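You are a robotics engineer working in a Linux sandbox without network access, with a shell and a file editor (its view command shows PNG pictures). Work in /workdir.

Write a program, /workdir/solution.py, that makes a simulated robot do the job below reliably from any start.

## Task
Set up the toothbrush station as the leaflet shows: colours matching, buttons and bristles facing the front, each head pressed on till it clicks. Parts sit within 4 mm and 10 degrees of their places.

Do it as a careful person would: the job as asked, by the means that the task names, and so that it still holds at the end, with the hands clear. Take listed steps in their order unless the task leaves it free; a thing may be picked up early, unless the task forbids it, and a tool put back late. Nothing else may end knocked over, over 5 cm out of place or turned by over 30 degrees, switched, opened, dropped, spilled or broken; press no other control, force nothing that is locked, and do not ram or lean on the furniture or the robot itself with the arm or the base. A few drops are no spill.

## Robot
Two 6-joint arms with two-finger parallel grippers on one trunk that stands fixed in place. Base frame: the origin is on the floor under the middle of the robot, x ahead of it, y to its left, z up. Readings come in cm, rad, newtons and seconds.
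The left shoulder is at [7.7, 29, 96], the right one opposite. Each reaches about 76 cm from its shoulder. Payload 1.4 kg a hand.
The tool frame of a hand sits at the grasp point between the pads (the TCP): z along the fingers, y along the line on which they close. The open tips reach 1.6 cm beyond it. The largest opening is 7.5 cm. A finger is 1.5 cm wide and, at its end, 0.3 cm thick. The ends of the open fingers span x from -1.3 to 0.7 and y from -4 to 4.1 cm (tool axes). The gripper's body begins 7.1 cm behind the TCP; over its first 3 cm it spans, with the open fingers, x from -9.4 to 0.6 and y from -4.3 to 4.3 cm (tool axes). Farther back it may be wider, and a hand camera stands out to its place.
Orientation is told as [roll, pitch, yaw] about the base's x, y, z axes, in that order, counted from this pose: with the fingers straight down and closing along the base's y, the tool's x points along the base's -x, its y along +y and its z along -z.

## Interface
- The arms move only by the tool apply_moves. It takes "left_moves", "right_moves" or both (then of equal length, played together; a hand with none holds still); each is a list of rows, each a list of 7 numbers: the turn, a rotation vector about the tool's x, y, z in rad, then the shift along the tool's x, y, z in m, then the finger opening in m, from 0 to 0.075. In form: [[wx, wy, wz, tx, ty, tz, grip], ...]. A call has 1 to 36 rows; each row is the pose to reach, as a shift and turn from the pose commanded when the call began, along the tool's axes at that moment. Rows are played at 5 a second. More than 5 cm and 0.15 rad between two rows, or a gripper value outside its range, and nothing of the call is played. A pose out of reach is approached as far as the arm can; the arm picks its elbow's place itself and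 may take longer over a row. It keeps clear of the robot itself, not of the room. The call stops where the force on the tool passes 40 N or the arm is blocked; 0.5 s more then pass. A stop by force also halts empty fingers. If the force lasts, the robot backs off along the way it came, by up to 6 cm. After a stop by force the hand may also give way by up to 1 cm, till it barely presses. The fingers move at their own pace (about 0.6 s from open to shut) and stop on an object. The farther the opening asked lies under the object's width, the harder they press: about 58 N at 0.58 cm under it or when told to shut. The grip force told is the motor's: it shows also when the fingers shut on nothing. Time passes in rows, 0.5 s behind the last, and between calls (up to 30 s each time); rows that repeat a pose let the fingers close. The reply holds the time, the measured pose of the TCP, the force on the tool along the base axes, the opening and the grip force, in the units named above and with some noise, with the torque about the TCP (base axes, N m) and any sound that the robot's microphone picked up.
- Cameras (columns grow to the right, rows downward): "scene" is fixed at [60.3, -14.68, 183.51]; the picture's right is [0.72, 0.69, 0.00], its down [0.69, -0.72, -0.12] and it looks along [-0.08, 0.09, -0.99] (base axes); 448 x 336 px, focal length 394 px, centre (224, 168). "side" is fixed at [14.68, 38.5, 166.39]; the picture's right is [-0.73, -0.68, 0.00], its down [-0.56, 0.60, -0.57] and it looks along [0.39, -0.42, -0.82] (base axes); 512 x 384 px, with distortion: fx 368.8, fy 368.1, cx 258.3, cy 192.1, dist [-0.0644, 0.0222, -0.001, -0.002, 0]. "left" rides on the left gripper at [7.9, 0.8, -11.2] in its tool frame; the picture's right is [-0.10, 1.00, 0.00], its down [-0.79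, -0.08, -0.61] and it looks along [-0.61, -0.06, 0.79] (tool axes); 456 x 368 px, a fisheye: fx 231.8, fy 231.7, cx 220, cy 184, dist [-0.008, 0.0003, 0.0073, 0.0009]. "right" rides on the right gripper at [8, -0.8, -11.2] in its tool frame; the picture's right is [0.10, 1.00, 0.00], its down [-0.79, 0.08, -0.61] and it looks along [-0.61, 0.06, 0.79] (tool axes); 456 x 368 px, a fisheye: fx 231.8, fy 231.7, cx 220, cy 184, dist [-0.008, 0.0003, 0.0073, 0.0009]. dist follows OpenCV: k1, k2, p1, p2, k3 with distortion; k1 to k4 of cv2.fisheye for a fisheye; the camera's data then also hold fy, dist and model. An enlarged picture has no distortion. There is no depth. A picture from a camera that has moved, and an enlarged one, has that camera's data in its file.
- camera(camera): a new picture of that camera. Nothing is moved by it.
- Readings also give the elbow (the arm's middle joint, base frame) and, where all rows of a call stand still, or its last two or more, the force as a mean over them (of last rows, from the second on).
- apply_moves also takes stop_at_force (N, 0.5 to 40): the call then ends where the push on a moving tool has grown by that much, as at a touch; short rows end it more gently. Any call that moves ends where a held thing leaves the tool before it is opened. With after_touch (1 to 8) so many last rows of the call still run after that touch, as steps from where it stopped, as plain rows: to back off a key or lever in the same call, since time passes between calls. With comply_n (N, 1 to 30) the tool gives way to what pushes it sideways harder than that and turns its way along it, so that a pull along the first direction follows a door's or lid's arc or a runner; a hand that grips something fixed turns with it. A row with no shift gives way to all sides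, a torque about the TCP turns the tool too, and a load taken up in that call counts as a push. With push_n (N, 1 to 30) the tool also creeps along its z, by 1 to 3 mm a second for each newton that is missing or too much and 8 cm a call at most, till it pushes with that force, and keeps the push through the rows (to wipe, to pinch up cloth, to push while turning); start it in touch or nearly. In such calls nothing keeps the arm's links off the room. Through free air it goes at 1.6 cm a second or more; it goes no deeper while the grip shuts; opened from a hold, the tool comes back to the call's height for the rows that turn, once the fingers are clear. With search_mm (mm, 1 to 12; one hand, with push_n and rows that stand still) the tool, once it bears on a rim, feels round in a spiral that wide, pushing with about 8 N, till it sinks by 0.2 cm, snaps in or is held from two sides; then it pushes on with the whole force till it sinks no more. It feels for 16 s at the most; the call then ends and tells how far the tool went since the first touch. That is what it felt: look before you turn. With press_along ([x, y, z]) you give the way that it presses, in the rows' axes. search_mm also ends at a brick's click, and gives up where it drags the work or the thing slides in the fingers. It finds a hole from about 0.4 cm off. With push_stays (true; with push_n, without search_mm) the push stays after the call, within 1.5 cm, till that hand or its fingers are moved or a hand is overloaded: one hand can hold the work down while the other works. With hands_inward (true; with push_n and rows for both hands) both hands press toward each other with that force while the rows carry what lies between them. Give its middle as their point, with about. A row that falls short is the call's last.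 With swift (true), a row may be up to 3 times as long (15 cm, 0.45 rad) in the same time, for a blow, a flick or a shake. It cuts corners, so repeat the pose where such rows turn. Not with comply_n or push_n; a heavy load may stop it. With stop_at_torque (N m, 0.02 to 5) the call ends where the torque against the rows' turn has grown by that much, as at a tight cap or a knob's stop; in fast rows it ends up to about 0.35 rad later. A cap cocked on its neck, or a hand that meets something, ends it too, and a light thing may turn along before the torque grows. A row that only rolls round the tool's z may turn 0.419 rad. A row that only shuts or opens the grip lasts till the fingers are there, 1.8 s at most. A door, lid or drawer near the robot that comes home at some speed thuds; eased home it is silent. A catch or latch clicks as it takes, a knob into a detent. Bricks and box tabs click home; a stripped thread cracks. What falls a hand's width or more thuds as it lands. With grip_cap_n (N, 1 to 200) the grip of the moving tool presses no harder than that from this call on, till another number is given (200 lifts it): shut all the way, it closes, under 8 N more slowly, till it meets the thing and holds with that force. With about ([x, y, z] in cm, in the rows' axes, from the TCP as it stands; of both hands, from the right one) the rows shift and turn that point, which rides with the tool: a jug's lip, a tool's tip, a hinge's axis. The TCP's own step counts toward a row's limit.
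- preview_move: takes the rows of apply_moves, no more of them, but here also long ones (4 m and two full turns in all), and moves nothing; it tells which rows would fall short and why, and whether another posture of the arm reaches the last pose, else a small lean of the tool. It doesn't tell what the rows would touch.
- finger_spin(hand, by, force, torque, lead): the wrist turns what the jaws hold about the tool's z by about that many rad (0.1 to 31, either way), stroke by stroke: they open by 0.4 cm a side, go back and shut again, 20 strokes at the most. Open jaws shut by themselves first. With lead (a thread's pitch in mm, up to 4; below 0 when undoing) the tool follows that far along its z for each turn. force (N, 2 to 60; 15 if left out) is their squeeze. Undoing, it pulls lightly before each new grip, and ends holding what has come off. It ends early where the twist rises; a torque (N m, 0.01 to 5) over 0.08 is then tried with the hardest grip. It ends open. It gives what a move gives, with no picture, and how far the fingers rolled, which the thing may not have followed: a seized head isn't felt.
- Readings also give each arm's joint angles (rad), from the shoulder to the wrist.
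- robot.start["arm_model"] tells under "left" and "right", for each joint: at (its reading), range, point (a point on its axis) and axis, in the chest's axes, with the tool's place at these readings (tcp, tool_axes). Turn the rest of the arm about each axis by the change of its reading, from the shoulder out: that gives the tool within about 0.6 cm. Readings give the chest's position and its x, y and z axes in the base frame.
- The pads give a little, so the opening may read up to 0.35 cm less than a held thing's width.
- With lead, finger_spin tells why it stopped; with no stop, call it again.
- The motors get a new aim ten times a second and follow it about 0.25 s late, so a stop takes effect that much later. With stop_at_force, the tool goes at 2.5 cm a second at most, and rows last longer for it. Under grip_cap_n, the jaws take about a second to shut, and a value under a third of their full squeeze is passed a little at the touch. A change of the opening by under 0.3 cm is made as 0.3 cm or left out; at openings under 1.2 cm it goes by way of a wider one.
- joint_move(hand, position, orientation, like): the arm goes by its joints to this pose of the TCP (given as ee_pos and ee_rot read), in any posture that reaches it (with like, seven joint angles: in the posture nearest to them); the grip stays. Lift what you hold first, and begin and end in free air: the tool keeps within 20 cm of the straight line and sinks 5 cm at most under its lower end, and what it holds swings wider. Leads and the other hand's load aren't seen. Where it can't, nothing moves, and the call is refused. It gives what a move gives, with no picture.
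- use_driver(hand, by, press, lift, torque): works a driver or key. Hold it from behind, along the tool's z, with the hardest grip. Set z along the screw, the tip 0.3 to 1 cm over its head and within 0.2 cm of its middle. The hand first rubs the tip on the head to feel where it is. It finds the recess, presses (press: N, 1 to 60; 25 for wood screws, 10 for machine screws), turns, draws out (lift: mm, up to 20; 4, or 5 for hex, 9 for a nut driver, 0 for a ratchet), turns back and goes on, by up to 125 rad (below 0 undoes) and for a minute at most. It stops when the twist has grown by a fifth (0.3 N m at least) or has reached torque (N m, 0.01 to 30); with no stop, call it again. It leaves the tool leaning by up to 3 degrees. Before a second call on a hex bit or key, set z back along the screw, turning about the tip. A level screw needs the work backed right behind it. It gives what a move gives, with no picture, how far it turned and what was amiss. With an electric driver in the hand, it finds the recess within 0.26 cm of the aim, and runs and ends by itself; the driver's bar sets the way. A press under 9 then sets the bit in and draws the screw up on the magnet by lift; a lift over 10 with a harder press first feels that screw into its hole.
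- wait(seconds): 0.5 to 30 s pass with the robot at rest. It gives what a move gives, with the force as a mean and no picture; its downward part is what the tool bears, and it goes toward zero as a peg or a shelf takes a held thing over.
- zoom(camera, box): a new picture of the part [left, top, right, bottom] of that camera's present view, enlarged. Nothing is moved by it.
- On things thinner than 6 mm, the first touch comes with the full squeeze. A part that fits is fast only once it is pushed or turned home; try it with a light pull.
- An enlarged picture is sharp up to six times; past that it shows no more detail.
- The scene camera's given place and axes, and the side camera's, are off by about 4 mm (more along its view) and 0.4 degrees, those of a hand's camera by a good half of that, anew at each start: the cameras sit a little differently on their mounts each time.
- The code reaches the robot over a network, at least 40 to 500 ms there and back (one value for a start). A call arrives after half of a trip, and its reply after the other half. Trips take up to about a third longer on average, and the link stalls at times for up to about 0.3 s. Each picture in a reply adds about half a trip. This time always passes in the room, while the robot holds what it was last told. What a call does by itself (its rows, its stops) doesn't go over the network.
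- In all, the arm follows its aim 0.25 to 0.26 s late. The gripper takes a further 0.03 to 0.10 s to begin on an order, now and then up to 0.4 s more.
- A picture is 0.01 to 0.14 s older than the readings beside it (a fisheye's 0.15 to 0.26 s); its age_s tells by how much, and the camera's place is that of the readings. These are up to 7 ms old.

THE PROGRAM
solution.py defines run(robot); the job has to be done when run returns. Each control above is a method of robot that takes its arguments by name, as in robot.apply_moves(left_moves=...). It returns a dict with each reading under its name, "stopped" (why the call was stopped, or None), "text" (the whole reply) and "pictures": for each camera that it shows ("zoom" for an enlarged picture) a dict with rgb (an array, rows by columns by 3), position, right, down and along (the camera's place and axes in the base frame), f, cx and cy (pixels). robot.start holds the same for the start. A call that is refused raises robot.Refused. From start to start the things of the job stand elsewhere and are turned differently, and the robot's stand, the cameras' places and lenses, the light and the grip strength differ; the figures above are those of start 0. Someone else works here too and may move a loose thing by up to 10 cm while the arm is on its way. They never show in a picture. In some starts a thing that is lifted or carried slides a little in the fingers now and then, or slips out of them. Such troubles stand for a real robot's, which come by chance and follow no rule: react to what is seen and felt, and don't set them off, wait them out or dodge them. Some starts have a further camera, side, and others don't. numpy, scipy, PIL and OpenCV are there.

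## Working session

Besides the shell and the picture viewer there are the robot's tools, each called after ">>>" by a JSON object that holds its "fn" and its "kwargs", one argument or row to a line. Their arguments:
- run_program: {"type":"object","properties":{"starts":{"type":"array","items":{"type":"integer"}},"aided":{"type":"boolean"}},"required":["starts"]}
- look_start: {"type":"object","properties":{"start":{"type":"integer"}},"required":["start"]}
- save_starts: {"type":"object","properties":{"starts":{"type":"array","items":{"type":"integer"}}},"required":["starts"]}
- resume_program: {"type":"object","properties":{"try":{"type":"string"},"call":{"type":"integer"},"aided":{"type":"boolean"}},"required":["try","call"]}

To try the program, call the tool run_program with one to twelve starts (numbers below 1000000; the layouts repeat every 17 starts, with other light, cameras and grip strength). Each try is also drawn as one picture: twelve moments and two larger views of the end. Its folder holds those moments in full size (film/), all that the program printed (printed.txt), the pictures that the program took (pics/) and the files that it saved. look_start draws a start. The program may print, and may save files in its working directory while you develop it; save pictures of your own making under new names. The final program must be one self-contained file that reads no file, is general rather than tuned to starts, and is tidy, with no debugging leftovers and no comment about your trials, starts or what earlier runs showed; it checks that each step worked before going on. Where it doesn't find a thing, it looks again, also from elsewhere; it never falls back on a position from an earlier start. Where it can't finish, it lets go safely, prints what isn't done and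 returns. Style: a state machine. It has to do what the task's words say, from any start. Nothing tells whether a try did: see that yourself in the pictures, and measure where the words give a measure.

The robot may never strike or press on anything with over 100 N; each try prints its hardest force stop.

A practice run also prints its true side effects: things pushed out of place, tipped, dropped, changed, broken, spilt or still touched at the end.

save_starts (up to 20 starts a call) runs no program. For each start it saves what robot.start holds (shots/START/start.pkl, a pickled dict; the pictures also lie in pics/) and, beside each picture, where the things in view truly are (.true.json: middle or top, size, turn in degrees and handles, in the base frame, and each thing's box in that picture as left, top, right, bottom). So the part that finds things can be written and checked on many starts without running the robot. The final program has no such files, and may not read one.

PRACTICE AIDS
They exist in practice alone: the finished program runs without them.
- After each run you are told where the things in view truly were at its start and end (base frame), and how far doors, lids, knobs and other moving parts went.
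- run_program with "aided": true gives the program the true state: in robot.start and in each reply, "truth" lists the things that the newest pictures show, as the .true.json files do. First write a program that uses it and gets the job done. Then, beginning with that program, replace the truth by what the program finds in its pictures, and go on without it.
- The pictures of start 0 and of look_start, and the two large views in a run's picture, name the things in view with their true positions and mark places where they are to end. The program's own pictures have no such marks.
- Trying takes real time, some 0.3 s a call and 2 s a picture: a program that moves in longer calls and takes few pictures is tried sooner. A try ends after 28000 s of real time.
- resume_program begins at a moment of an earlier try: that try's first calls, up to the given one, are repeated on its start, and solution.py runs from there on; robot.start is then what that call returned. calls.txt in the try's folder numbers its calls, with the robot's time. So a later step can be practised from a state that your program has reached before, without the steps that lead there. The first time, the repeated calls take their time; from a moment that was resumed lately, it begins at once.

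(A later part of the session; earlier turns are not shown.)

```bash
cd /workdir; cat src/p8_scout.py
```

```text
# ------------------------------------------------------------------ scouting

# Views that take in the table: the point looked at (from the station, y toward the arm's own
# side) and the way the camera looks.
ROUND = [((0, 8), (0.6, -0.3, -0.7)), ((0, 24), (0.3, 0.1, -0.9)), ((0, 16), (0.4, -0.7, -0.6)),
         ((-12, 22), (0.2, -0.3, -0.9)), ((6, 24), (0.8, 0.2, -0.6))]
OUTSKIRTS = [((10, 6), (0.3, -0.6, -0.8)), ((-12, 46), (0.1, 0.5, -0.9)), ((10, 46), (0.5, 0.4, -0.8))]
HEADROOM = 12.0
VOXEL = 0.6


class Scout(Rig):
    """Finds the station, the board, the leaflet and the parts."""

    def __init__(self, robot):
        super().__init__(robot)
        self.album, self.spots, self.mirages = [], None, {}
        self.rng = np.random.default_rng(0)
        lowest = min(arm.hand().p[2] for arm in self.arms.values())
        self.world.put(Body("table", "table", []), None, Pose((lowest - 15) * EZ), spread(0, 0))

    def field(self, arm):
        """Points that span the useful part of a hand camera's view."""
        return self.world.eye(arm).out(np.transpose(combinations((-16, 16), (-15, 3), (15,))))

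    def sight_fingers(self, arm):
        """Learns how a camera sits on its hand from where it shows the fingers."""
        fingers = Body("fingers", "fingers", fingers_shape(arm.opening))
        picture = self.look(arm, arm.hand().out(np.transpose(combinations((-3, 1), (-5, 5), (-1, 2.5)))))
        self.world.put(fingers, arm.side, Pose(), spread(0.03, 0.1))
        match = self.world.measure(picture, arm, "fingers")
        self.world.forget("fingers")
        return match.clear

    # ---- the station

    def station_guesses(self, picture):
        """Poses and socket colours of the station: wherever three coloured rims lie in a row."""
        blobs = [[cv2.minAreaRect(outline)[:2] + (colour,) for outline in cv2.findContours(
            np.uint8(picture.match(colour) > 0.5), cv2.RETR_EXTERNAL, cv2.CHAIN_APPROX_NONE)[0]
            if len(outline) >= 20] for colour in COLOURS]
        eye = picture.eye.p
        for triple in itertools.product(*blobs):
            pixels, sizes, colours = zip(*triple)
            at = picture.on_level(pixels, eye[2] - 1)
            order = np.argsort(-at[:, 1])
            at = eye + (at[order] - eye) * norm(SOCKETS[0] - SOCKETS[2]) / max(norm(at[order[0]] - at[order[2]]), 1e-6)
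            widths = np.max(sizes, 1)[order] * picture.eye.into(at)[:, 2] / picture.f
            if norm(at[1] - at.mean(0)) < 0.5 and (abs(widths - 3.8) < 1.3).all():
                R = yawed(heading(at[0] - at[2]) - 90)
                yield Pose(at.mean(0) - R @ SOCKETS[1], R), [colours[k] for k in order]

    def sight_station(self, arm, picture):
        """Measures the station where it is expected, or else wherever the picture shows it."""
        world = self.world
        known = "station" in world.bodies
        if known and world.doubt("station", arm.side, world.middle("station")) < 0.8:
            if self.measure(arm, picture, ["station"])[0].ok:
                return True
        guesses = [(Body("station", "station", station_shape(colours), colours), pose)
                   for pose, colours in self.station_guesses(picture)][:6]
        former = world.bodies.pop("station") if known and not world.parts() else None
        matches = [world.match(picture, body, pose, spread(0.6, 4)) for body, pose in guesses]
        if former:
            world.bodies["station"] = former
        good = [k for k, match in enumerate(matches) if match.clear]
        if not good:
            return False
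        best = max(good, key=lambda k: matches[k].merit)
        if not known:
            self.set_up(*guesses[best])
        elif norm(matches[best].middle.p - world.middle("station")) > 1 + 4 * world.doubt(
                "station", arm.side, world.middle("station")):
            world.loosen("station", spread([8, 8, 0], [0, 0, 20]))
        world.absorb(picture, arm, "station", matches[best])
        self.measure(arm, picture, ["board"])
        return True

    def set_up(self, station, pose):
        """Begins the world with the station, and the board and the table under it."""
        world, rise = self.world, (STATION_HEIGHT + BOARD_HEIGHT) * EZ
        world.put(world.bodies["table"], None, Pose(pose.p * EZ - rise), spread([0, 0, 4], 0.03))
        world.put(station, "table", Pose(square_to(pose.p, EZ) + rise, pose.R),
                  spread([5, 5, 0.02], [0.05, 0.05, 8]))
        world.put(Body("board", "board", board_shape()), "station", Pose(-STATION_HEIGHT * EZ),
                  spread([1.5, 1.5, 0.01], [0.02, 0.02, 3]))
        world.hand_over("board", "table")
        station.sure = world.bodies["board"].sure = True
        self.planner.widen(pose.out([(0, side * (BOARD_HALF[1] + 4), 0) for side in (-1, 1)]))

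    def find_station(self):
        """Has each arm look over the table, from one high place after another, till it sees the station."""
        for arm in self.arms.values():
            self.park(self.planner.other(arm))
            for pitch, yaw, y in ((25, -10, 14), (40, -25, 22), (45, 0, 10), (30, 20, 16)):
                self.travel(arm, arm.solve(Pose([36, arm.sign * y, 104], aim(pitch, arm.sign * yaw))))
                if self.sight_fingers(arm) & self.sight_station(arm, self.look(arm, self.field(arm))):
                    break
        return "station" in self.world.bodies

    # ---- pictures of the table

    def photograph(self, arm, target, way, distance=32):
        """Adds a wide and a narrow picture of a place, taken looking this way, to the album."""
        other, way = self.planner.other(arm), unit(way)
        self.park(other)
        if self.view(arm, star(target, 1), distance, lambda ways: 3 * norm(ways - way), list(self.world.bodies),
                     self.level() + HEADROOM):
            for points in (self.field(arm), star(target, 15)):
                picture = self.look(arm, points)
                self.sight_station(arm, picture)
                uncovered = self.uncovered(picture, self.arms.values(), list(self.world.bodies))
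                self.album.append(Photo(picture, arm, uncovered))

    def go_round(self, views, jitter=0.0):
        """Fills the album with these views of the table, on either side."""
        self.album = []
        for arm in reversed(self.arms.values()):
            for (x, y), way in views:
                target = self.world.pose("station").out([x, arm.sign * y, -STATION_HEIGHT])
                self.photograph(arm, target + self.rng.normal(size=3) * (25, 25, 0) * jitter,
                                np.multiply(way, (1, arm.sign, 1)) + self.rng.normal(size=3) * jitter)

    def go_about(self, place, jitter):
        """Fills the album with views of one place."""
        self.album = []
        place = np.r_[place[:2], self.level()]
        for arm in reversed(self.arms_by(place)):
            for way in ((0.3, -0.6, -0.8), (0.6, 0.3, -0.8)):
                self.photograph(arm, place, np.multiply(way, (1, arm.sign, 1)) + self.rng.normal(size=3) * jitter)

    def uncovered(self, picture, arms, but, height=0.0):
        """A mask of the pixels in which neither these arms nor known things hide what is this high over the table."""
        u, v = np.meshgrid(*[(np.arange(76) + 0.5) * size / 76 - 0.5 for size in picture.size])
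        way = picture.rays(np.c_[u.ravel(), v.ravel()])
        ends = picture.eye.p + along((picture.eye.p[2] - self.level() - height) / np.maximum(-way[:, 2], 0.2), way)
        covered = self.world.hidden(ends, picture.eye.p, but, arms).reshape(u.shape)
        return cv2.resize(np.float32(~ndimage.binary_dilation(covered)), tuple(picture.size))

    def likeness(self, colour, wary=False):
        """A function that tells how well points have this colour wherever the album shows them, or else
        that they lack it. A wary one ignores the pale fixtures, and takes nothing unseen to lack it."""
        layers = []
        for photo in self.album:
            photo.eye = photo.arm.frames(photo.q)[0] @ photo.arm.eye_in_hand()
            shown = photo.uncovered * self.uncovered(photo, [], ["board"] + ["station", "leaflet"] * (not wary))
            if wary:
                shown *= self.uncovered(photo, [], [], BOARD_HEIGHT + 0.1)
            shown[[0, -1]] = shown[:, [0, -1]] = 0
            weight = shown * np.float32(np.sqrt(photo.f / 300))
            layers.append((photo, np.dstack([weight * photo.maps[colour] / 255, weight])))

        def judge(points, lack=False):
            flat = points.reshape(-1, 3)
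            rows = np.float32(np.pad(flat, ((0, -len(flat) % 500), (0, 0)))).reshape(-1, 500, 3)
            total = sum(photo.sample(layer, photo.quick_pixels(rows)) for photo, layer in layers)
            share = (total[..., 0] + 0.5 * (wary and lack)) / (total[..., 1] + 0.5)
            return (1 - share if lack else share).ravel()[:len(flat)].reshape(points.shape[:-1])
        return judge

    # ---- the room

    def map_table(self):
        """Finds the leaflet, the spots where a part can be put down, and how wide the table is."""
        world, wood, board = self.world, self.likeness("wood"), self.world.pose("board")
        x, y, yaw = combinations(np.arange(11, 36, 0.7), np.arange(-35, 36, 1.0), np.arange(-30, 31, 2.0))
        tried = board @ Pose(np.c_[x, y, 0 * x - BOARD_HEIGHT], yawed(yaw))
        before = [(-0.8, y, 0) for y in range(-20, 21, 8)] + [(1.5, y, 0) for y in (-22.5, 22.5)]
        behind = [(0.8, y, 0) for y in range(-20, 21, 8)] + [(1.5, y, 0) for y in (-20, 20)]
        score = wood(tried.out(before)).mean(1) - wood(tried.out(behind)).mean(1)
        if score.max() > 0.4:
            pose = world.pose("table").inverse() @ tried[score.argmax()] @ Pose(R=LEAFLET_LEAN)
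            world.put(Body("leaflet", "leaflet", leaflet_shape()), "table", pose, spread(0, 0))
        x, y = np.meshgrid(np.arange(-40, 15, 1.5), np.arange(-60, 61, 1.5))
        on_board = (abs(x) < BOARD_HALF[0]) & (abs(y) < BOARD_HALF[1])
        by_board = (abs(x) < BOARD_HALF[0] + 2) & (abs(y) < BOARD_HALF[1] + 2)
        points = board.out(np.dstack([x, y, np.where(on_board, 0, -BOARD_HEIGHT)]))
        firm = ndimage.binary_fill_holes(by_board | (wood(points) > 0.3))
        self.spots = board.into(points[ndimage.binary_erosion(firm, np.ones((11, 11))) | on_board])
        self.planner.widen(points[ndimage.binary_erosion(firm, np.ones((7, 5))) | on_board])

    def free_spots(self):
        return self.world.pose("board").out(self.spots)

    # ---- parts

    def spot(self, body, on_fixtures=False):
        """Puts a part where the album shows it best, as a guess, if it shows it at all. A pale part
        is not sought on the pale fixtures unless that is asked for."""
        world = self.world
        judge = self.likeness("cream", not on_fixtures) if body.colour == "pale" else self.likeness(body.colour)
        right, left = self.planner.sides
        grid = np.stack(np.meshgrid(np.arange(17, 85, VOXEL), np.arange(right - RIM, left + RIM, VOXEL),
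                                    self.level() + np.arange(0.5, 8, 0.9), indexing="ij"), -1)
        filled, span = judge(grid), int((WIDTH[body.kind] + 4) / VOXEL)
        lumps = np.maximum(filled - ndimage.uniform_filter(filled, (span, span, 1)) - 0.15, 0).ravel() ** 3
        if lumps.sum() == 0:
            return
        seeds = grid.reshape(-1, 3)[self.rng.choice(len(lumps), 5000, p=lumps / lumps.sum())]
        fits = [self.fit_lump(body, judge, seeds, tilt) for tilt in (0, 90, None)]
        rarity = {"ring": (0, 0.22, 0.22), "handle": (0, 0, 0.1)}.get(body.kind, (0, 0, 0.04))
        best = int(np.argmax(np.subtract([score for score, _ in fits], rarity)))
        score, pose = fits[best]
        if score < 0.18:
            return
        pose, bearing = self.right_way_up(body, pose @ Pose(-body.middle)), heading(pose.axis)
        cov = spread(0.3, 0) + spread(0, [(3, 3, 8)[best], 3, 3], yawed(bearing + 90))
        cov += spread(0, [0, 0, 60 * (body.kind in FACED)], pose.R)
        body.sure = False
        world.put(body, "table", world.pose("table").inverse() @ pose, cov)

    def fit_lump(self, body, judge, seeds, tilt):
        """The pose of a part's middle, near one of the seeds and at this tilt (None: at any), in
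        which its colour best fills it and ends with it. Returns the score and that pose."""
        inner, outer = (np.vstack(points) - body.middle for points in
                        zip(*[part.probes(body.colour) for part in body.shape if isinstance(part, Lathe)]))
        outer = outer[shape_distance(body, outer + body.middle) > 0.5]
        angles = self.rng.uniform(0, (360, 180, 360), seeds.shape)
        angles[:, 1] = angles[:, 1] if tilt is None else tilt
        offsets = turned(self.attitude(angles), inner[self.rng.integers(len(inner), size=len(seeds))])
        state = np.c_[seeds - offsets, angles]
        for count, shift in ((150, 0.6), (80, 0.4), (40, 0.25), (20, 0.15), (1, 0)):
            poses = Pose(state[:, :3], self.attitude(state[:, 3:]))
            inside = poses.out(inner)
            score = judge(inside).mean(1) + 0.8 * (judge(poses.out(outer), lack=True).mean(1) - 1)
            score -= 0.2 * ramp(inside[..., 2].min(1) - self.level(), 5.5, 7) + self.on_liner(poses.p)
            score -= (self.planner.room_gaps(inside[:, ::3], 0, ["board"]) < -0.3).mean(1)
            if tilt is None:
                upper = outer[::2, 2] * poses.axis[:, 2:] > 0
                support = np.where(upper, self.planner.room_gaps(poses.out(outer[::2]), 0), FAR).min(1)
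                score -= 0.15 * ramp(support, 0.5, 2)
            for mirage in self.mirages.get(body.name, ()):
                score -= (norm(poses.p - mirage.p) < 2) * np.where(abs(poses.axis @ mirage.axis) > 0.93, 0.3, 0.06)
            best = np.argsort(-score)[:count]
            state = np.repeat(state[best], 12, 0)
            steps = self.rng.normal(size=state.shape) * shift * (1, 1, 1, 12, 12 * (tilt is None), 40)
            steps[::12] = 0
            state += steps
        return score.max(), poses[best[0]]

    def on_liner(self, points):
        """Which points lie on a socket's liner, which has the colour of a handle and a ring."""
        apart = self.world.pose("station").into(points)[..., None, :] - np.array(SOCKETS)
        return ((norm(apart[..., :2]) < 2.2) & (apart[..., 2] < 1.2)).any(-1)

    @staticmethod
    def attitude(angles):
        """Rotations from (bearing, tilt, spin about the own axis), in degrees."""
        return yawed(angles[:, 0]) @ turn(along(np.radians(angles[:, 1]), EY)) @ yawed(angles[:, 2])

    def right_way_up(self, body, pose):
        """Of a part with two like ends, the top is the upper one; or, if it lies, the one away from the board."""
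        away = np.sign(self.world.pose("board").into(pose.out(body.middle))[0]) * self.world.pose("board").R[:, 0]
        alike = body.kind in ("ring", "timer")
        return pose @ body.flip() if alike and pose.axis @ (EZ + 0.5 * away) < 0 else pose

    def examine(self, name, views=3):
        """Looks at a part closely, from several sides if need be. It is sure once it was seen
        clearly, and is known well enough to be taken or judged. Returns whether it was there."""
        world, body = self.world, self.world.bodies[name]
        arms = self.arms_by(world.middle(name))
        ways, seen, missed, body.lead = [], 0, 0, 0.0
        for arm in [arms[0]] + ([arms[0], arms[1]] * views)[:views - 1]:
            pose = world.pose(name)
            face = pose.R[:, 0] if body.kind in FACED else unit(EX - EZ)

            def cost_of_way(way):
                return (5 * (way[:, 2] + 0.95 - 0.25 * abs(pose.axis[2])) ** 2 - 0.5 * way @ face
                        + (way @ pose.axis) ** 2 + sum(3 * ramp(angle_between(way, old), 60, 0) for old in ways))
            self.park(self.planner.other(arm))
            if not self.view(arm, pose.out(body.skin[::7]), 22, cost_of_way, [name, body.parent, "station", "board"],
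                             self.level() + HEADROOM):
                continue
            ways.append(world.middle(name) - world.eye(arm).p)
            match, = self.see(arm, [name], 2.5)
            seen, missed = seen + (match.clear if body.loose else match.ok), missed + match.absent
            body.sure = seen > missed
            if self.known(body) if body.sure else missed > seen + (not body.loose):
                break
        body.sure = seen > missed and self.plausible(body)
        return body.sure

    def plausible(self, body):
        """A part lies neither below its seat, nor on a liner, nor within another thing."""
        if not body.loose:
            return self.world.carried(body.name) or body.local.p[2] > SEAT_HEIGHT.get(body.kind, -WELL_DEPTH) - 0.35
        middle = self.world.middle(body.name)[None]
        return not (self.on_liner(middle) | (self.planner.room_gaps(middle, 0, [body.name]) < -0.2))[0]

    def known(self, body):
        doubts = self.world.turn_doubt(body.name)
        return (self.world.doubt(body.name, "station", self.world.middle(body.name)) < 0.25
                and doubts[:2].max() < 3 and (body.kind not in FACED or doubts[2] < 3) and not self.world.vague(body))
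```

```bash
cd /workdir; cat src/pa_task.py
```

```text
# ---------------------------------------------------------------------- task

HOVER = 1.3
RETRY_OFFSETS = [(0, 0, 0), (0, 0, 0), (0.15, 0, 0), (-0.15, 0, 0), (0, 0.15, 0), (0, -0.15, 0)]
VENTURES = (0, 4, 7, 10, 13)
MOST_TRIES, MOST_SEARCHES, MOST_SETBACKS = 10, 14, 40


class State(enum.Enum):
    SURVEY = enum.auto()
    CHOOSE = enum.auto()
    SEARCH = enum.auto()
    PLAN = enum.auto()
    FETCH = enum.auto()
    TWIST = enum.auto()
    STAGE = enum.auto()
    CARRY = enum.auto()
    ALIGN = enum.auto()
    INSERT = enum.auto()
    PRESS = enum.auto()
    RELEASE = enum.auto()
    REVIEW = enum.auto()
    RECOVER = enum.auto()
    FINISH = enum.auto()
    END = enum.auto()


class Job:
    """A part and its seat, a point in the axes of its base. The part is free of the base from the
    height clear above the seat, and is guided by it below the height mouth."""

    def __init__(self, name, kind, colour, base, seat, clear, mouth):
        self.part = Body(name, kind, PART_SHAPES[kind](colour), colour)
        self.name, self.kind, self.base, self.seat = name, kind, base, seat
        self.clear, self.mouth = clear, mouth
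        self.turn_cost = np.where((YAWS == 0) | (kind not in FACED), 0,
                                  6 + 0.05 * abs(YAWS) if kind == "handle" else np.inf)
        self.tries = self.searches = self.snags = 0
        self.checked, self.last_seen, self.click_due = True, None, kind == "head"


def leaflet_steps(socket_colours):
    """The jobs in the leaflet's order: handles, rings, heads, timer, beaker."""
    def in_station(name, kind, colour, hole):
        return Job(name, kind, colour, "station", hole - WELL_DEPTH * EZ, WELL_DEPTH + 0.1, WELL_DEPTH + 0.1)

    def on_handle(kind, own_colour, colour, seat, mouth):
        return Job("%s for the %s handle" % (kind, colour), kind, own_colour, colour + " handle", seat * EZ,
                   SHAFT_TIP - seat, mouth - seat)
    return [[in_station(c + " handle", "handle", c, hole) for c, hole in zip(socket_colours, SOCKETS)],
            [on_handle("ring", c, c, SHOULDER, COLLAR_TOP) for c in socket_colours],
            [on_handle("head", "pale", c, COLLAR_TOP, SHAFT_TIP) for c in socket_colours],
            [in_station("timer", "timer", "purple", WELLS["timer"])],
            [in_station("beaker", "beaker", "blue", WELLS["beaker"])]]


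class Task(Worker):
    """The state machine. Each state is a method that returns the next state; a setback in any
    of them leads to RECOVER."""

    def __init__(self, robot):
        super().__init__(robot)
        self.steps, self.jobs, self.reviewed = [], [], False
        self.job = self.arm = self.grasp = self.stopover = None
        self.yaw, self.cameras, self.misses, self.setbacks = 0, [], 0, 0

    def run(self):
        state = State.SURVEY
        while state is not State.END:
            try:
                state = getattr(self, state.name.lower())()
            except Setback as setback:
                print("Setback:", setback)
                self.setbacks += 1
                state = State.RECOVER if self.setbacks < MOST_SETBACKS + 3 else State.END
        left = [job.name for job in self.jobs if not self.done(job) or job.click_due
                or (job.kind in FACED and abs(self.present_yaw(job)) > 10)] if self.jobs else ["everything"]
        print("Not done: " + ", ".join(left) if left else "The station is set up.")

    # ---- how things stand

    def goal(self, job, yaw=0.0):
        return Pose(self.world.pose(job.base).out(job.seat), self.world.pose("station").R @ yawed(yaw))

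    def goal_costs(self, job):
        if job.base not in self.world.bodies:
            return []
        return self.planner.goal_costs(job.part, self.goal(job), job.turn_cost, job.clear + HOVER)

    def found(self, job):
        return job.name in self.world.bodies and job.part.sure

    def present_yaw(self, job):
        return heading(self.goal(job).R.T @ self.world.pose(job.name).R[:, 0])

    def misfit(self, job):
        """How far (cm) a part's foot is beside and above its seat, and its tilt (degrees)."""
        miss = self.goal(job).inverse() @ self.world.pose(job.name)
        return norm(miss.p[:2]), miss.p[2], angle_between(miss.axis, EZ)

    def seated(self, job):
        if not self.found(job) or job.part.parent != job.base:
            return False
        beside, above, tilt = self.misfit(job)
        return beside < 0.45 and abs(above) < 0.28 and tilt < 7

    def yaws(self, job):
        """The turns from the front of a handle and of the head that is clicked on it and turns with it."""
        heads = [other for other in self.jobs if other.kind == "head" and other.base == job.name]
        yaws = np.array([self.present_yaw(each) for each in [job] + list(filter(self.seated, heads))])
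        return yaws[abs(yaws - yaws[0]) < 20]

    def done(self, job):
        if job.kind != "handle" or not self.seated(job):
            return self.seated(job)
        return abs(self.yaws(job)).max() < 6 or abs(self.yaws(job).mean()) < 2.5

    def engaged(self, job):
        """Whether a part is in its socket or on its shaft."""
        beside, above, tilt = self.misfit(job)
        return beside < 0.35 and above < job.mouth - 0.4 and tilt < 12

    def caught(self, job):
        """Whether a held head is so far on its shaft that it would lift the handle."""
        if job.kind != "head" or not self.found(job) or not self.world.carried(job.name):
            return False
        beside, above, _ = self.misfit(job)
        return self.clicked() or (beside < 1.0 and above < job.mouth - 0.8)

    def lose(self, job):
        job.last_seen = self.world.middle(job.name)
        self.world.forget(job.name)

    # ---- finding

    def survey(self):
        if not self.find_station():
            return State.FINISH
        self.go_round(ROUND)
        self.map_table()
        self.steps = leaflet_steps(self.world.bodies["station"].colour)
        self.jobs = sum(self.steps, [])
        for job in sorted(self.jobs, key=lambda job: -WIDTH[job.kind]):
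            self.spot(job.part)
        return State.CHOOSE

    def choose(self):
        """What is in a hand comes first, then what is not found, then a look at earlier steps."""
        due = self.due()
        for self.arm in self.arms.values():
            load, self.arm.venture = self.planner.load(self.arm), 0
            if load:
                self.job = next(job for job in self.jobs if job.part is load)
                return State.CARRY if self.job in due and self.grips(self.arm, load) else State.STAGE
        lacking = [job for job in self.jobs if not (self.found(job) and self.plausible(job.part))]
        if lacking:
            self.job = min(lacking, key=lambda job: job.name not in self.world.bodies)
            return State.SEARCH
        for job in self.jobs:
            job.last_seen = self.world.middle(job.name)
            job.checked &= bool(due) or self.reviewed
        self.reviewed = not due
        self.job = next((job for job in self.jobs if not job.checked), None)
        return State.REVIEW if self.job else State.PLAN if due else State.FINISH

    def due(self):
        """The open jobs of the first step that is not done."""
        for step in self.steps:
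            if not all(self.done(job) for job in step):
                return [job for job in step if not self.done(job) and job.base in self.world.bodies]
        return []

    def search(self):
        """Makes sure of a part. If it is not where it seemed, looks at its seat and round about."""
        job, world = self.job, self.world
        if job.name in world.bodies:
            if self.examine(job.name):
                job.searches, job.checked = 0, True
                return State.CHOOSE
            self.dismiss(job)
        job.searches += 1
        if job.searches > MOST_SEARCHES:
            return State.FINISH
        phase, was_seen = job.searches % 4, job.last_seen is not None
        if phase == 1 and was_seen and job.base in world.bodies and norm(job.last_seen - self.goal(job).p) < 14:
            job.part.sure = False
            world.put(job.part, job.base, world.pose(job.base).inverse() @ self.goal(job), RATTLE)
            return State.SEARCH
        if phase % 2 == 0 or not self.album:
            if was_seen and phase:
                self.go_about(job.last_seen, 0.03 * job.searches)
            else:
                self.go_round(ROUND + OUTSKIRTS, 0.01 * job.searches)
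        self.spot(job.part, on_fixtures=job.searches > 4 and phase > 1)
        return State.CHOOSE

    def dismiss(self, job):
        """Gives up the place where a part seemed to be."""
        self.mirages.setdefault(job.name, []).append(self.world.pose(job.name) @ Pose(job.part.middle))
        self.world.forget(job.name)

    def review(self):
        """Looks once more at a part that is in place."""
        self.examine(self.job.name)
        self.job.checked = True
        return State.CHOOSE

    # ---- moving a part

    def plan(self):
        """Chooses the next move: straight to a seat, by way of the table, or of a part in the way."""
        due = sorted(self.due(), key=self.rank)
        chosen = self.first_move(due) or self.way_out(due[0])
        if chosen:
            self.job, (self.arm, self.grasp, self.stopover) = chosen
            self.job.tries += 1
        if any(job.tries > MOST_TRIES or job.snags > MOST_TRIES for job in self.jobs):
            return State.FINISH
        return State.FETCH if chosen else State.CHOOSE

    def rank(self, job):
        """What was begun comes first, then what is nearest, so that no part passes over its like."""
        x, y, _ = self.world.pose("board").into(self.world.middle(job.name))
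        return job.tries == 0, abs(y) if job.kind == "handle" else x

    def first_move(self, jobs):
        """The first of these jobs that has a move, and that move. If none has, the arm on a part's
        side may venture ever farther that way."""
        for venture, job in itertools.product(VENTURES, jobs):
            arm = self.arms_by(self.world.middle(job.name))[0]
            arm.venture = venture
            move = self.planner.transfer(job.part, self.goal_costs(job), self.free_spots())
            if move:
                return job, move
            arm.venture = 0
        return None

    def way_out(self, job):
        """For a job with no move: by turns looks at its part again, clears the way, and seeks it elsewhere."""
        job.snags += 1
        if job.snags % 4 == 0:
            self.dismiss(job)
        job.part.sure = job.snags % 4 > 1
        return self.clearing_move(job) if job.snags % 4 == 3 else None

    def clearing_move(self, job):
        """The nearest loose part's job, and a move that takes that part out of the way."""
        place, spots = self.world.middle(job.name), self.free_spots()
        loose = [other for other in self.jobs if other is not job and other.base == "station" and not self.done(other)]
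        for other in sorted(loose, key=lambda other: norm(self.world.middle(other.name) - place)):
            if norm(self.world.middle(other.name) - place) < 20:
                move = self.planner.transfer(other.part, self.goal_costs(other), spots[norm(spots - place) > 22], True)
                if move:
                    return other, move
        return None

    def fetch(self):
        """Takes a part. One that is in place already and needs only a push or a small turn stays there."""
        job, arm = self.job, self.arm
        self.album, self.mirages, self.misses, self.sounds = [], {}, 0, ""
        in_place = (self.stopover is None and job.part.parent == job.base and self.engaged(job)
                    and abs(self.present_yaw(job)) < 20)
        self.take(arm, job.part, self.grasp)
        if in_place:
            return State.TWIST
        self.glide(arm, arm.hand().shifted(LIFT * EZ), 0.7)
        self.see(arm, [job.name], 2.0)
        if not self.grips(arm, job.part):
            raise Setback("the %s has slipped" % job.name)
        return State.CARRY if self.stopover is None else State.STAGE

    def twist(self):
        """Turns a part where it is."""
        job, arm = self.job, self.arm
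        self.yaw, self.cameras = self.wanted_yaw(job), [arm]
        self.glide(arm, self.holding(job.part, self.goal(job, self.yaw), self.misfit(job)[1] + 0.1), 0.4)
        return State.INSERT

    def wanted_yaw(self, job):
        """The turn at which to leave a part: if a head is askew on its handle, they share the error."""
        yaws = self.yaws(job)
        return yaws[0] - yaws.mean() if job.kind in FACED else yaws[0]

    def stage(self):
        job, stopover, self.stopover = self.job, self.stopover, None
        if stopover is None:
            self.grasp = job.part.local.inverse()
            stopover = self.planner.resting_place(self.arm, job.part, self.goal_costs(job), self.free_spots())
        if stopover is None:
            raise Setback("there is no place for the %s" % job.name)
        self.put_down(self.arm, job.part, stopover, self.grasp)
        return State.CHOOSE

    def carry(self):
        """Brings the part above its seat, and the other hand's camera to watch."""
        job, arm = self.job, self.arm
        costs = job.turn_cost + self.planner.stance_cost(
            arm, job.part, self.holding(job.part, self.goal(job, YAWS)), job.clear + HOVER)
        if self.misses >= len(RETRY_OFFSETS) or not np.isfinite(costs).any():
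            return State.STAGE
        self.yaw = YAWS[costs.argmin()] + self.wanted_yaw(job) * (job.kind in FACED)
        self.travel(arm, arm.joints_for(self.holding(job.part, self.goal(job, self.yaw), job.clear + HOVER)))
        watched = self.watch(arm, self.goal(job).p + (job.clear + 0.5) * EZ, [job.name, job.base])
        self.cameras = [arm] + [self.planner.other(arm)] * watched
        return State.ALIGN

    def sight(self):
        """Measures the part and its base with the cameras at hand. Returns the part's matches."""
        job, world = self.job, self.world
        points = np.vstack([star(self.goal(job).p + job.mouth * EZ, 3), world.pose(job.name).out(job.part.skin)])
        return [self.see(arm, [job.name, job.base], 0.5, points)[0] for arm in self.cameras]

    def align(self):
        """Brings the part over its seat as the cameras see it. A handle whose button does not show
        goes in as it is held, and is turned later."""
        job, arm = self.job, self.arm
        for _ in range(4):
            before = self.holding(job.part, self.goal(job, self.yaw), job.clear + HOVER - 0.3)
            facing, matches = self.present_yaw(job), self.sight()
            spun = wrapped(self.present_yaw(job) - facing)
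            if job.kind == "handle" and abs(spun) > 10 and (self.misses > 1 or self.world.vague(job.part)):
                self.yaw += spun
            after = self.holding(job.part, self.goal(job, self.yaw), job.clear + HOVER - 0.3)
            if not self.grips(arm, job.part) or job.base not in self.world.bodies:
                raise Setback("the %s has slipped" % job.name)
            change = before.to(after)
            if norm(change[3:]) > 0.25 or norm(change[:3]) > 2.5 or arm.leeway(arm.joints_for(after)) < -0.02:
                self.misses += 1
                return State.CARRY
            steady = norm(change[:3]) < 0.15 and norm(arm.hand().to(after)[:3]) < 0.4
            if steady and any(match.ok for match in matches):
                return State.INSERT
            self.glide(arm, after, 0.5)
        self.misses += 1
        return State.INSERT if any(match.ok for match in matches) else State.CARRY

    def insert(self):
        job, arm = self.job, self.arm
        seat = self.goal(job, self.yaw).shifted(RETRY_OFFSETS[self.misses % len(RETRY_OFFSETS)])
        if not self.engaged(job):
            if job.clear > job.mouth:
                self.glide(arm, self.holding(job.part, seat, job.mouth + 1.0), 0.4)
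            self.aim_down(arm, job.part, seat, job.mouth)
        height = self.lower(arm, job.part, seat, job.mouth, -0.1)
        if job.kind == "head" and height < job.mouth - 0.4:
            return State.PRESS
        if height < 0.5:
            return State.RELEASE
        self.misses += 1
        self.glide(arm, self.holding(job.part, seat, job.clear + HOVER), 0.4)
        self.unsettle(job.base)
        return State.ALIGN if self.misses < len(RETRY_OFFSETS) else State.STAGE

    def unsettle(self, base):
        """A handle that was touched may have moved in its socket."""
        for job in self.jobs:
            if job.name == base:
                job.checked = False
                self.world.loosen(base, spread([0.06, 0.06, 0], [0.2, 0.2, 1.5]))

    def press(self):
        self.push_home(self.arm, self.job.part, self.goal(self.job, self.yaw))
        return State.RELEASE

    def release(self):
        """Lets the part go on its seat, and looks how it sits. A head that has not clicked sits higher."""
        job, part = self.job, self.job.part
        proud = job.click_due = job.click_due and not self.clicked()
        rest = self.goal(job, self.present_yaw(job)).shifted(0.5 * proud * EZ)
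        play = 0.08 if job.base == "station" else 0.03
        self.let_go(self.arm, part, job.base, rest,
                    spread([play, play, 0.06 + 0.3 * proud], [0.5, 0.5, 20 if proud else 2.5]))
        self.unsettle(job.base)
        part.sure = any(match.ok for match in self.sight()) and part.sure
        return State.CHOOSE

    # ---- ending

    def recover(self):
        """Sees what the hands still hold, and takes them clear."""
        self.stopover = None
        if self.job and self.caught(self.job) and self.grips(self.arm, self.job.part):
            return State.RELEASE
        for arm in self.arms.values():
            self.stay(arm, 4)
            load = self.planner.load(arm)
            if load and arm.opening < 0.3:
                self.lose(next(job for job in self.jobs if job.part is load))
            if "station" in self.world.bodies:
                self.withdraw(arm)
            if arm.lead() > 1.2 and norm(arm.force) < 5:
                arm.anchor()
            if arm.opening < 0.3:
                self.set_grip(arm, 2.0)
        return State.FINISH if self.setbacks >= MOST_SETBACKS else State.CHOOSE if self.jobs else State.SURVEY

    def finish(self):
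        """Puts down what is still held, and takes the hands away."""
        for arm in self.arms.values():
            load = self.planner.load(arm)
            place = load and self.planner.resting_place(arm, load, [], self.free_spots())
            if place:
                self.put_down(arm, load, place, load.local.inverse())
            self.park(arm)
        return State.END


def run(robot):
    Task(robot).run()
```

```bash
cd /workdir; cat src/p5_world.py
```

```text
# --------------------------------------------------------------------- world

SAFE_LEAD = 25
SPINS = [Pose(R=yawed(degrees)) for degrees in range(0, 360, 45)]
SLIDES = (1.5, 3.2)  # how far below its place in the fingers a part is also sought


class Body:
    """A rigid thing, placed relative to a parent: the table, a hand or another thing."""

    def __init__(self, name, kind, shape, colour=None):
        self.name, self.kind, self.shape, self.colour = name, kind, shape, colour
        self.middle = LENGTH.get(kind, 0) / 2 * EZ
        self.parent, self.local, self.gripped, self.sure = None, Pose(), Pose(), False
        self.marks, self.lead = marks_of(kind, colour), 0.0
        self.solids = [part for part in shape if part.solid]
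        self.skin = np.vstack([np.zeros((0, 3))] + [part.skin() for part in self.solids])

    def bounds(self, pose):
        corners = pose.out(np.vstack([part.corners for part in self.solids]))
        return corners.min(0), corners.max(0)

    def flip(self):
        return Pose(2 * self.middle, turn(np.pi * EX))

    def lookalikes(self):
        """Changes of its pose that leave its outline much the same."""
        spins = SPINS if self.kind in FACED else SPINS[:1]
        either_way = self.loose and not self.sure and self.kind in FACED + ("beaker",)
        return spins + [self.flip() @ spin for spin in spins if either_way]

    @property
    def loose(self):
        return self.parent == "table"

    def nudge(self, twist):
        about = Pose(self.middle)
        self.local = (self.local @ about).nudged(twist) @ about.inverse()


def spread(shift, degrees, axes=np.eye(3)):
    """A pose's covariance from its standard deviations along the given axes."""
    root = lever(np.zeros(3), np.zeros(3), axes) * np.r_[np.ones(3) * shift,
                                                         np.ones(3) * np.radians(degrees)]
    return root @ root.T


class World:
    """One Kalman filter over both arms' errors and the poses of all things."""

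    def __init__(self, arms):
        self.arms, self.bodies, self.slots = arms, {}, {}
        self.cov = np.zeros((0, 0))
        self.rng = np.random.default_rng(0)
        for side in arms:
            self.reset(side, np.diag(ARM_SPREAD ** 2))

    def reset(self, name, cov):
        if name not in self.slots:
            self.slots[name] = slice(len(self.cov), len(self.cov) + len(cov))
            self.cov = np.pad(self.cov, (0, len(cov)))
        slot = self.slots[name]
        self.cov[slot] = self.cov[:, slot] = 0
        self.cov[slot, slot] = cov

    def loosen(self, name, cov):
        self.cov[self.slots[name], self.slots[name]] += cov

    def put(self, body, parent, local, cov):
        body.parent, body.local = parent, local
        self.bodies[body.name] = body
        self.reset(body.name, cov)

    def hand_over(self, name, parent):
        """Ties a thing to another parent, where it is and with all that is known about it."""
        body, point = self.bodies[name], self.middle(name)
        A = lever(point, point, self.pose(parent).R).T @ (self.rates(name, point) - self.rates(parent, point))
        body.parent, body.local = parent, self.pose(parent).inverse() @ self.pose(name)
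        slot, shared = self.slots[name], A @ self.cov
        self.cov[slot], self.cov[:, slot] = shared, shared.T
        self.cov[slot, slot] = shared @ A.T

    def forget(self, name):
        for child in [body for body in self.bodies.values() if body.parent == name]:
            self.forget(child.name)
        self.bodies.pop(name, None)

    def arm_moved(self, arm, moved):
        keep = np.ones(len(ARM_SPREAD))
        keep[PLAY] = np.exp(-np.maximum(abs(moved) - 0.001, 0) / 0.004)
        keep[REST] = np.exp(-(norm(moved) / 1.0) ** 1.5)
        slot = self.slots[arm.side]
        arm.errors *= keep
        self.cov[slot] *= keep[:, None]
        self.cov[:, slot] *= keep
        self.cov[slot, slot] += np.diag((1 - keep ** 2) * ARM_SPREAD ** 2)

    def pose(self, name):
        if name is None:
            return Pose()
        if name in self.arms:
            return self.arms[name].hand()
        return self.pose(self.bodies[name].parent) @ self.bodies[name].local

    def middle(self, name):
        return self.pose(name).out(self.bodies[name].middle)

    def eye(self, arm):
        return arm.hand() @ arm.eye_in_hand()

    def carried(self, name):
        return name in self.arms or (name is not None and self.carried(self.bodies[name].parent))

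    def parts(self):
        return [body for body in self.bodies.values() if body.kind in LENGTH]

    def rates(self, name, point):
        """How a thing's twist about a point changes with the state."""
        if name in self.arms:
            found = np.zeros((6, len(self.cov)))
            found[:, self.slots[name]] = lever(self.pose(name).p, point) @ self.arms[name].hand_rates()
            return found
        if name is None:
            return np.zeros((6, len(self.cov)))
        parent = self.bodies[name].parent
        found = self.rates(parent, point)
        found[:, self.slots[name]] += lever(self.middle(name), point, self.pose(parent).R)
        return found

    def seen_rates(self, name, arm):
        """How a thing's twist about its middle, as a hand's camera sees it, changes with the state."""
        point = self.middle(name)
        found = self.rates(name, point) - self.rates(arm.side, point)
        found[:, self.slots[arm.side]][:, MOUNT] -= lever(self.eye(arm).p, point, arm.hand().R)
        return found

    def doubt(self, name, other, point):
        """The largest standard deviation (cm) of a point of one thing relative to another."""
        A = (self.rates(name, point) - self.rates(other, point))[:3]
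        return float(np.sqrt(np.linalg.eigvalsh(A @ self.cov @ A.T)[-1]))

    def turn_doubt(self, name):
        """The standard deviations (degrees) of a thing's turn about its own axes."""
        A = self.pose(name).R.T @ self.rates(name, self.middle(name))[3:]
        return np.degrees(np.sqrt(np.diag(A @ self.cov @ A.T)))

    def apply(self, step):
        for side, arm in self.arms.items():
            arm.errors += step[self.slots[side]]
        for name, body in self.bodies.items():
            body.nudge(step[self.slots[name]])

    def update(self, model, information, pull, floor=0.0):
        """An iterated Kalman step. model() gives the offset from the measurement and its rates;
        the measurement's cost is offset.information.offset / 2 - pull.offset."""
        total = np.zeros(len(self.cov))
        for _ in range(4):
            offset, A = model()
            PA = self.cov @ A.T
            blend = np.linalg.inv(np.eye(len(A)) + information @ (A @ PA + floor))
            step = PA @ blend @ (pull - information @ (offset - A @ total)) - total
            self.apply(step)
            total += step
            if abs(A @ step).max() < 0.02:
                break
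        self.cov -= PA @ blend @ information @ PA.T
        self.cov = (self.cov + self.cov.T) / 2

    def visible_edges(self, picture, body, pose):
        """The edges of a thing at this pose that nothing known hides, and how many it has in all."""
        eye = picture.eye.p
        own_eye = pose.into(eye)
        step = np.clip(6 * norm(own_eye - body.middle) / picture.f, 0.12, 1.0)
        parts = []
        for part in body.shape:
            edges = part.edges(own_eye, step)
            for other in body.shape if part.solid else ():
                if other.solid and len(edges):
                    edges = edges[~other.hides(edges.place, own_eye, -0.04)]
            parts.append(edges)
        edges = Edges.join(parts).placed(pose)
        whole = len(edges)
        edges = edges[picture.shows(edges.place)]
        arms = [] if body.kind == "fingers" else None
        return edges[~self.hidden(edges.place, eye, [body.name], arms)], whole

    def marking(self, picture, body, pose):
        """How many more of a thing's marks look right than wrong with the thing at this pose."""
        eye, marks = picture.eye.p, body.marks
        weight = dot(marks.outward, unit(pose.into(eye) - marks.place))
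        marks, weight = marks[weight > 0.3], weight[weight > 0.3]
        if not len(marks):
            return 0.0
        points = pose.out(marks.place)
        weight *= picture.shows(points) & ~self.hidden(points, eye, [body.name])
        for part in body.solids:
            weight *= ~part.hides(marks.place, pose.into(eye), -0.04)
        pixels = picture.project(points)[:, None]
        return sum((2 * picture.sample(picture.match(look), pixels)[:, 0] - 1) @ (weight * (marks.colour == look))
                   for look in set(marks.colour))

    def hidden(self, points, eye, but, arms=None):
        """Which points lie behind an arm or a known thing, as the eye sees them."""
        hidden = np.zeros(len(points), bool)
        if not len(points):
            return hidden
        for arm in self.arms.values() if arms is None else arms:
            hidden |= arm.hides(points, eye)
        way = unit(points - eye)
        for other in self.bodies.values():
            if other.name not in but:
                pose = self.pose(other.name)
                for part in other.solids:
                    if norm(square_to(pose.out(part.centre) - eye, way)).min() < part.size + 0.1:
                        hidden |= part.hides(pose.into(points), pose.into(eye), 0.1)
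        return hidden

    def search(self, picture, edges, middle, prior):
        """The twist, within the prior, that best lays the edges over their colours."""
        edges = edges[self.rng.permutation(len(edges))[:120]]
        at, normal, _ = picture.across(edges)
        J = np.stack([(picture.project(edges.place + 1e-3 * (e[:3] + cross(e[3:], edges.place - middle)))
                       - at) / 1e-3 for e in np.eye(6)], 2)
        root = np.linalg.cholesky(prior + 1e-12 * np.eye(6))
        J = np.float32(J @ root)
        mean, shape = np.zeros(6), 1.3 * np.eye(6)
        radius = norm(at - at.mean(0)).mean()
        for _ in range(7):
            scatter = np.sqrt(((np.einsum("nd,ndk->nk", normal, J) @ shape) ** 2).sum(1).mean())
            if scatter < 1.2:
                break
            blur = np.clip(0.25 * scatter, 1.0, max(0.2 * radius, 2.0))
            tried = mean + self.rng.normal(size=(900, 6)) @ shape.T
            where = at + (np.float32(tried) @ J.reshape(-1, 6).T).reshape(len(tried), -1, 2)
            score = 0.5 * ramp(picture.edge_distance(where, normal), 2 * blur + 0.5, 0).sum(1)
            score -= 0.002 * len(edges) * (tried ** 2).sum(1)
            for colour in set(edges.colour) - {"any"}:
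                image, k = cv2.GaussianBlur(picture.match(colour), (0, 0), blur), edges.colour == colour
                gap = (blur + 1) * normal[k]
                score += (picture.sample(image, where[:, k] - gap)
                          - picture.sample(image, where[:, k] + gap)).sum(1)
            best = tried[np.argsort(-score)[:30]]
            mean = best[:10].mean(0)
            shape = np.linalg.cholesky(1.4 * np.cov(best.T) + 1e-6 * np.eye(6))
        return root @ mean

    def match(self, picture, body, pose, prior):
        """Fits a thing's edges to a picture, beginning at a pose with a prior covariance."""
        about = Pose(body.middle)
        first = now = pose @ about
        edges, whole = self.visible_edges(picture, body, pose)
        if len(edges) < 12:
            return Match()
        variances, axes = np.linalg.eigh(prior[3:, 3:])
        shrink = np.eye(6)
        shrink[3:, 3:] = axes * np.minimum(1, 0.4 / np.sqrt(variances)) @ axes.T
        prior = shrink @ prior @ shrink.T
        now = now.nudged(self.search(picture, edges, now.p, prior))
        stiffness = np.zeros((7, 7))
        stiffness[:6, :6], stiffness[6, 6] = np.linalg.inv(prior + 1e-12 * np.eye(6)), 1 / 0.3 ** 2
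        for reach in (6, 4, 3, 2):
            edges, whole = self.visible_edges(picture, body, now @ about.inverse())
            if len(edges) < 12:
                return Match()
            offset, sharp, fits, blended, rate = picture.find_edges(edges, reach)
            J = np.c_[rate, cross(edges.place - now.p, rate), np.ones(len(rate))]
            noise = np.hypot(0.5, 0.02 * norm(rate))
            drift, x = np.r_[first.to(now), 0], np.zeros(7)
            for gate in (3 * reach, 1.5 * reach, reach, 0.7 * reach):
                miss = offset - J @ x
                weight = np.maximum(1 - (miss / (gate * np.maximum(noise, 1))) ** 2, 0) ** 2
                weight *= sharp * (0.2 + 0.8 * fits)
                JW = J.T * weight / noise ** 2 * min(1, 60 / len(edges))
                x = np.linalg.solve(JW @ J + stiffness, JW @ offset - stiffness @ drift)
            now = now.nudged(x[:6])
        information, pull = JW @ J, JW @ (offset - J[:, :6] @ x[:6])
        grow = information[:6, 6] / (information[6, 6] + stiffness[6, 6])
        good = (sharp * fits > 0.3) & (abs(offset - J @ x) < 2 * noise)
        drift = first.to(now)
        return Match(now, information[:6, :6] - np.outer(grow, information[6, :6]), pull[:6] - grow * pull[6],
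                     edges, good, blended, whole, np.sqrt(drift @ stiffness[:6, :6] @ drift),
                     self.marking(picture, body, now @ about.inverse()))

    def floor(self, arm, name):
        """The covariance that is left when a thing has been seen well."""
        kind, way = self.bodies[name].kind, self.middle(name) - self.eye(arm).p
        floor = spread(0.008 + 0.0003 * norm(way), 0.3 if kind in LENGTH else 0.06)
        floor[:3, :3] += (0.008 if kind == "ring" else 0.002) ** 2 * np.outer(way, way)
        return floor + spread(0, [0, 0, 7 * (kind == "head" and self.carried(name))], self.pose(name).R)

    def measure(self, picture, arm, name, jump=None):
        """Refines a known thing from a picture; the match tells whether it was there. If it fits
        badly, it is also sought as far off as jump, a covariance in its parent's axes, allows."""
        body, pose, picture.eye = self.bodies[name], self.pose(name), self.eye(arm)
        A = self.seen_rates(name, arm)
        prior = A @ self.cov @ A.T + self.floor(arm, name)
        found, vague = self.match(picture, body, pose, prior), self.vague(body)
        if jump is None and vague and body.kind in LENGTH:
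            return found
        if jump is not None and (found.quality < 0.85 or vague):
            axes = lever(pose.p, pose.p, self.pose(body.parent).R)
            changes, matches = self.rivals(picture, body, found, prior + axes @ jump @ axes.T, vague)
            best = self.choose(body, matches, vague)
            if best:
                only_spun = body.sure and found.quality >= 0.85 and norm(
                    found.middle.p - matches[best].middle.p) < 0.3
                found, body.local = matches[best], body.local @ changes[best]
                self.loosen(name, spread(0.03, [0.3, 0.3, 12], body.local.R) if only_spun else jump)
        if found.ok:
            self.absorb(picture, arm, name, found)
        if found.ok and body.kind == "head" and self.carried(name):
            body.local = body.local @ Pose(R=yawed(self.bristles_turn(picture, name)))
        return found

    def rivals(self, picture, body, found, prior, vague):
        """The match found and others, each with the change of the thing's pose that it began from: sought
        farther off, slid in the fingers, and, where the best of these lies, facing other ways."""
        pose = self.pose(body.name)
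        changes = [Pose(), Pose()] + (body.lookalikes() if vague else [Pose()])
        if body.parent in self.arms:
            changes += [body.local.inverse() @ body.gripped.spun_like(body.local.R)]
            changes += [Pose(-slid * pose.R[2]) for slid in SLIDES if slid < body.middle[2]]
        matches = [found] + [self.match(picture, body, pose @ change, prior) for change in changes[1:]]
        change, best = max(zip(changes, matches), key=lambda pair: (pair[1].quality > 0.5, pair[1].merit))
        if best.quality > 0.5 and body.kind in FACED and (vague or body.kind == "head" or best.marking < 0):
            for spin in SPINS[1:]:
                spun = best.middle @ Pose(-body.middle) @ spin
                changes.append(change @ spin)
                matches.append(self.match(picture, body, spun, spread(0.05, [1, 1, 15], spun.R)))
        return changes, matches

    def bristles_turn(self, picture, name):
        """By how many degrees a held head has spun, if by more than the picture leaves in doubt. Between
        the fingers its outline tells this badly, but the blue middle of its bristles shows."""
        spins = np.arange(-60, 61, 3)
        brushes = self.pose(name) @ Pose(R=yawed(spins)) @ BRUSH
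        rgb = cv2.GaussianBlur(picture.rgb, (0, 0), 1.5)
        blue = (rgb[..., 2] - rgb[..., 0]) / (rgb.sum(2) + 0.06)
        circle = round_about(1, 0.3)[0]
        score = sum(weight * picture.sample(blue, picture.project(brushes.out(radius * circle + EZ))).mean(1)
                    for radius, weight in ((0.15, 0.5), (0.3, 0.5), (0.55, -0.7)))
        score[dot(brushes.axis, unit(picture.eye.p - brushes.p)) < 0.2] = 0
        spin, doubt = spins[score.argmax()], np.interp(score.max(), (0.03, 0.11), (19, 10), left=np.inf)
        return spin if abs(spin) > doubt else 0

    def vague(self, body):
        """Whether a thing's place or the way that it faces is still in doubt."""
        if not body.sure or (body.kind in FACED and self.turn_doubt(body.name)[2] > 15):
            body.lead = 0.0
        return not body.sure or (body.kind in FACED and body.lead < SAFE_LEAD)

    def choose(self, body, matches, vague):
        """The index of the match to go by: the first, unless another is better by a margin. The
        lead that a facing has over its rivals adds up from picture to picture."""
        def alike(a, b):
            return norm(turn_of(a.R.T @ b.R)) < 0.7
        pose, held = self.pose(body.name), body.parent in self.arms
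        margin = 1 if vague else 4 + 0.25 * matches[0].count + 10 * (held and matches[0].ok)
        least = 24 if held and body.kind != "ring" else 0
        scores = {k: match.merit + body.lead * alike(match.middle, pose) for k, match in enumerate(matches)
                  if match.ok and (k == 0 or match.fitted >= least)}
        best = max(scores, key=lambda k: scores[k] - margin * (k > 0), default=0)
        if best not in scores or (best and matches[best].merit < matches[0].merit + margin):
            return 0
        if vague:
            body.lead = scores[best] - max([score for k, score in scores.items()
                                            if not alike(matches[k].middle, matches[best].middle)], default=0)
        return best

    def absorb(self, picture, arm, name, found):
        seen, about = picture.eye.inverse() @ found.middle, Pose(self.bodies[name].middle)

        def model():
            return (self.eye(arm) @ seen).to(self.pose(name) @ about), self.seen_rates(name, arm)
        self.update(model, found.information, found.pull, self.floor(arm, name))
        picture.eye = self.eye(arm)


class Match:
    """How a thing's edges fitted a picture. Edges that blend with their background are excused."""

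    def __init__(self, middle=None, information=None, pull=None, edges=(), good=(), blended=(),
                 whole=1, surprise=0.0, marking=0.0):
        self.middle, self.information, self.pull, self.marking = middle, information, pull, marking
        self.fitted = fitted = int(np.sum(good))
        self.count = int(np.sum(np.logical_or(good, np.logical_not(blended))))
        self.quality, self.merit = fitted / max(self.count, 1), 2 * fitted - self.count + 2 * marking
        self.ok = fitted >= 12 and self.quality >= 0.58 and surprise < 7
        self.clear = self.ok and fitted >= max(24, 0.55 * len(edges)) and self.quality >= 0.68
        self.absent = self.count >= max(25, 0.3 * whole) and self.quality < 0.35
```

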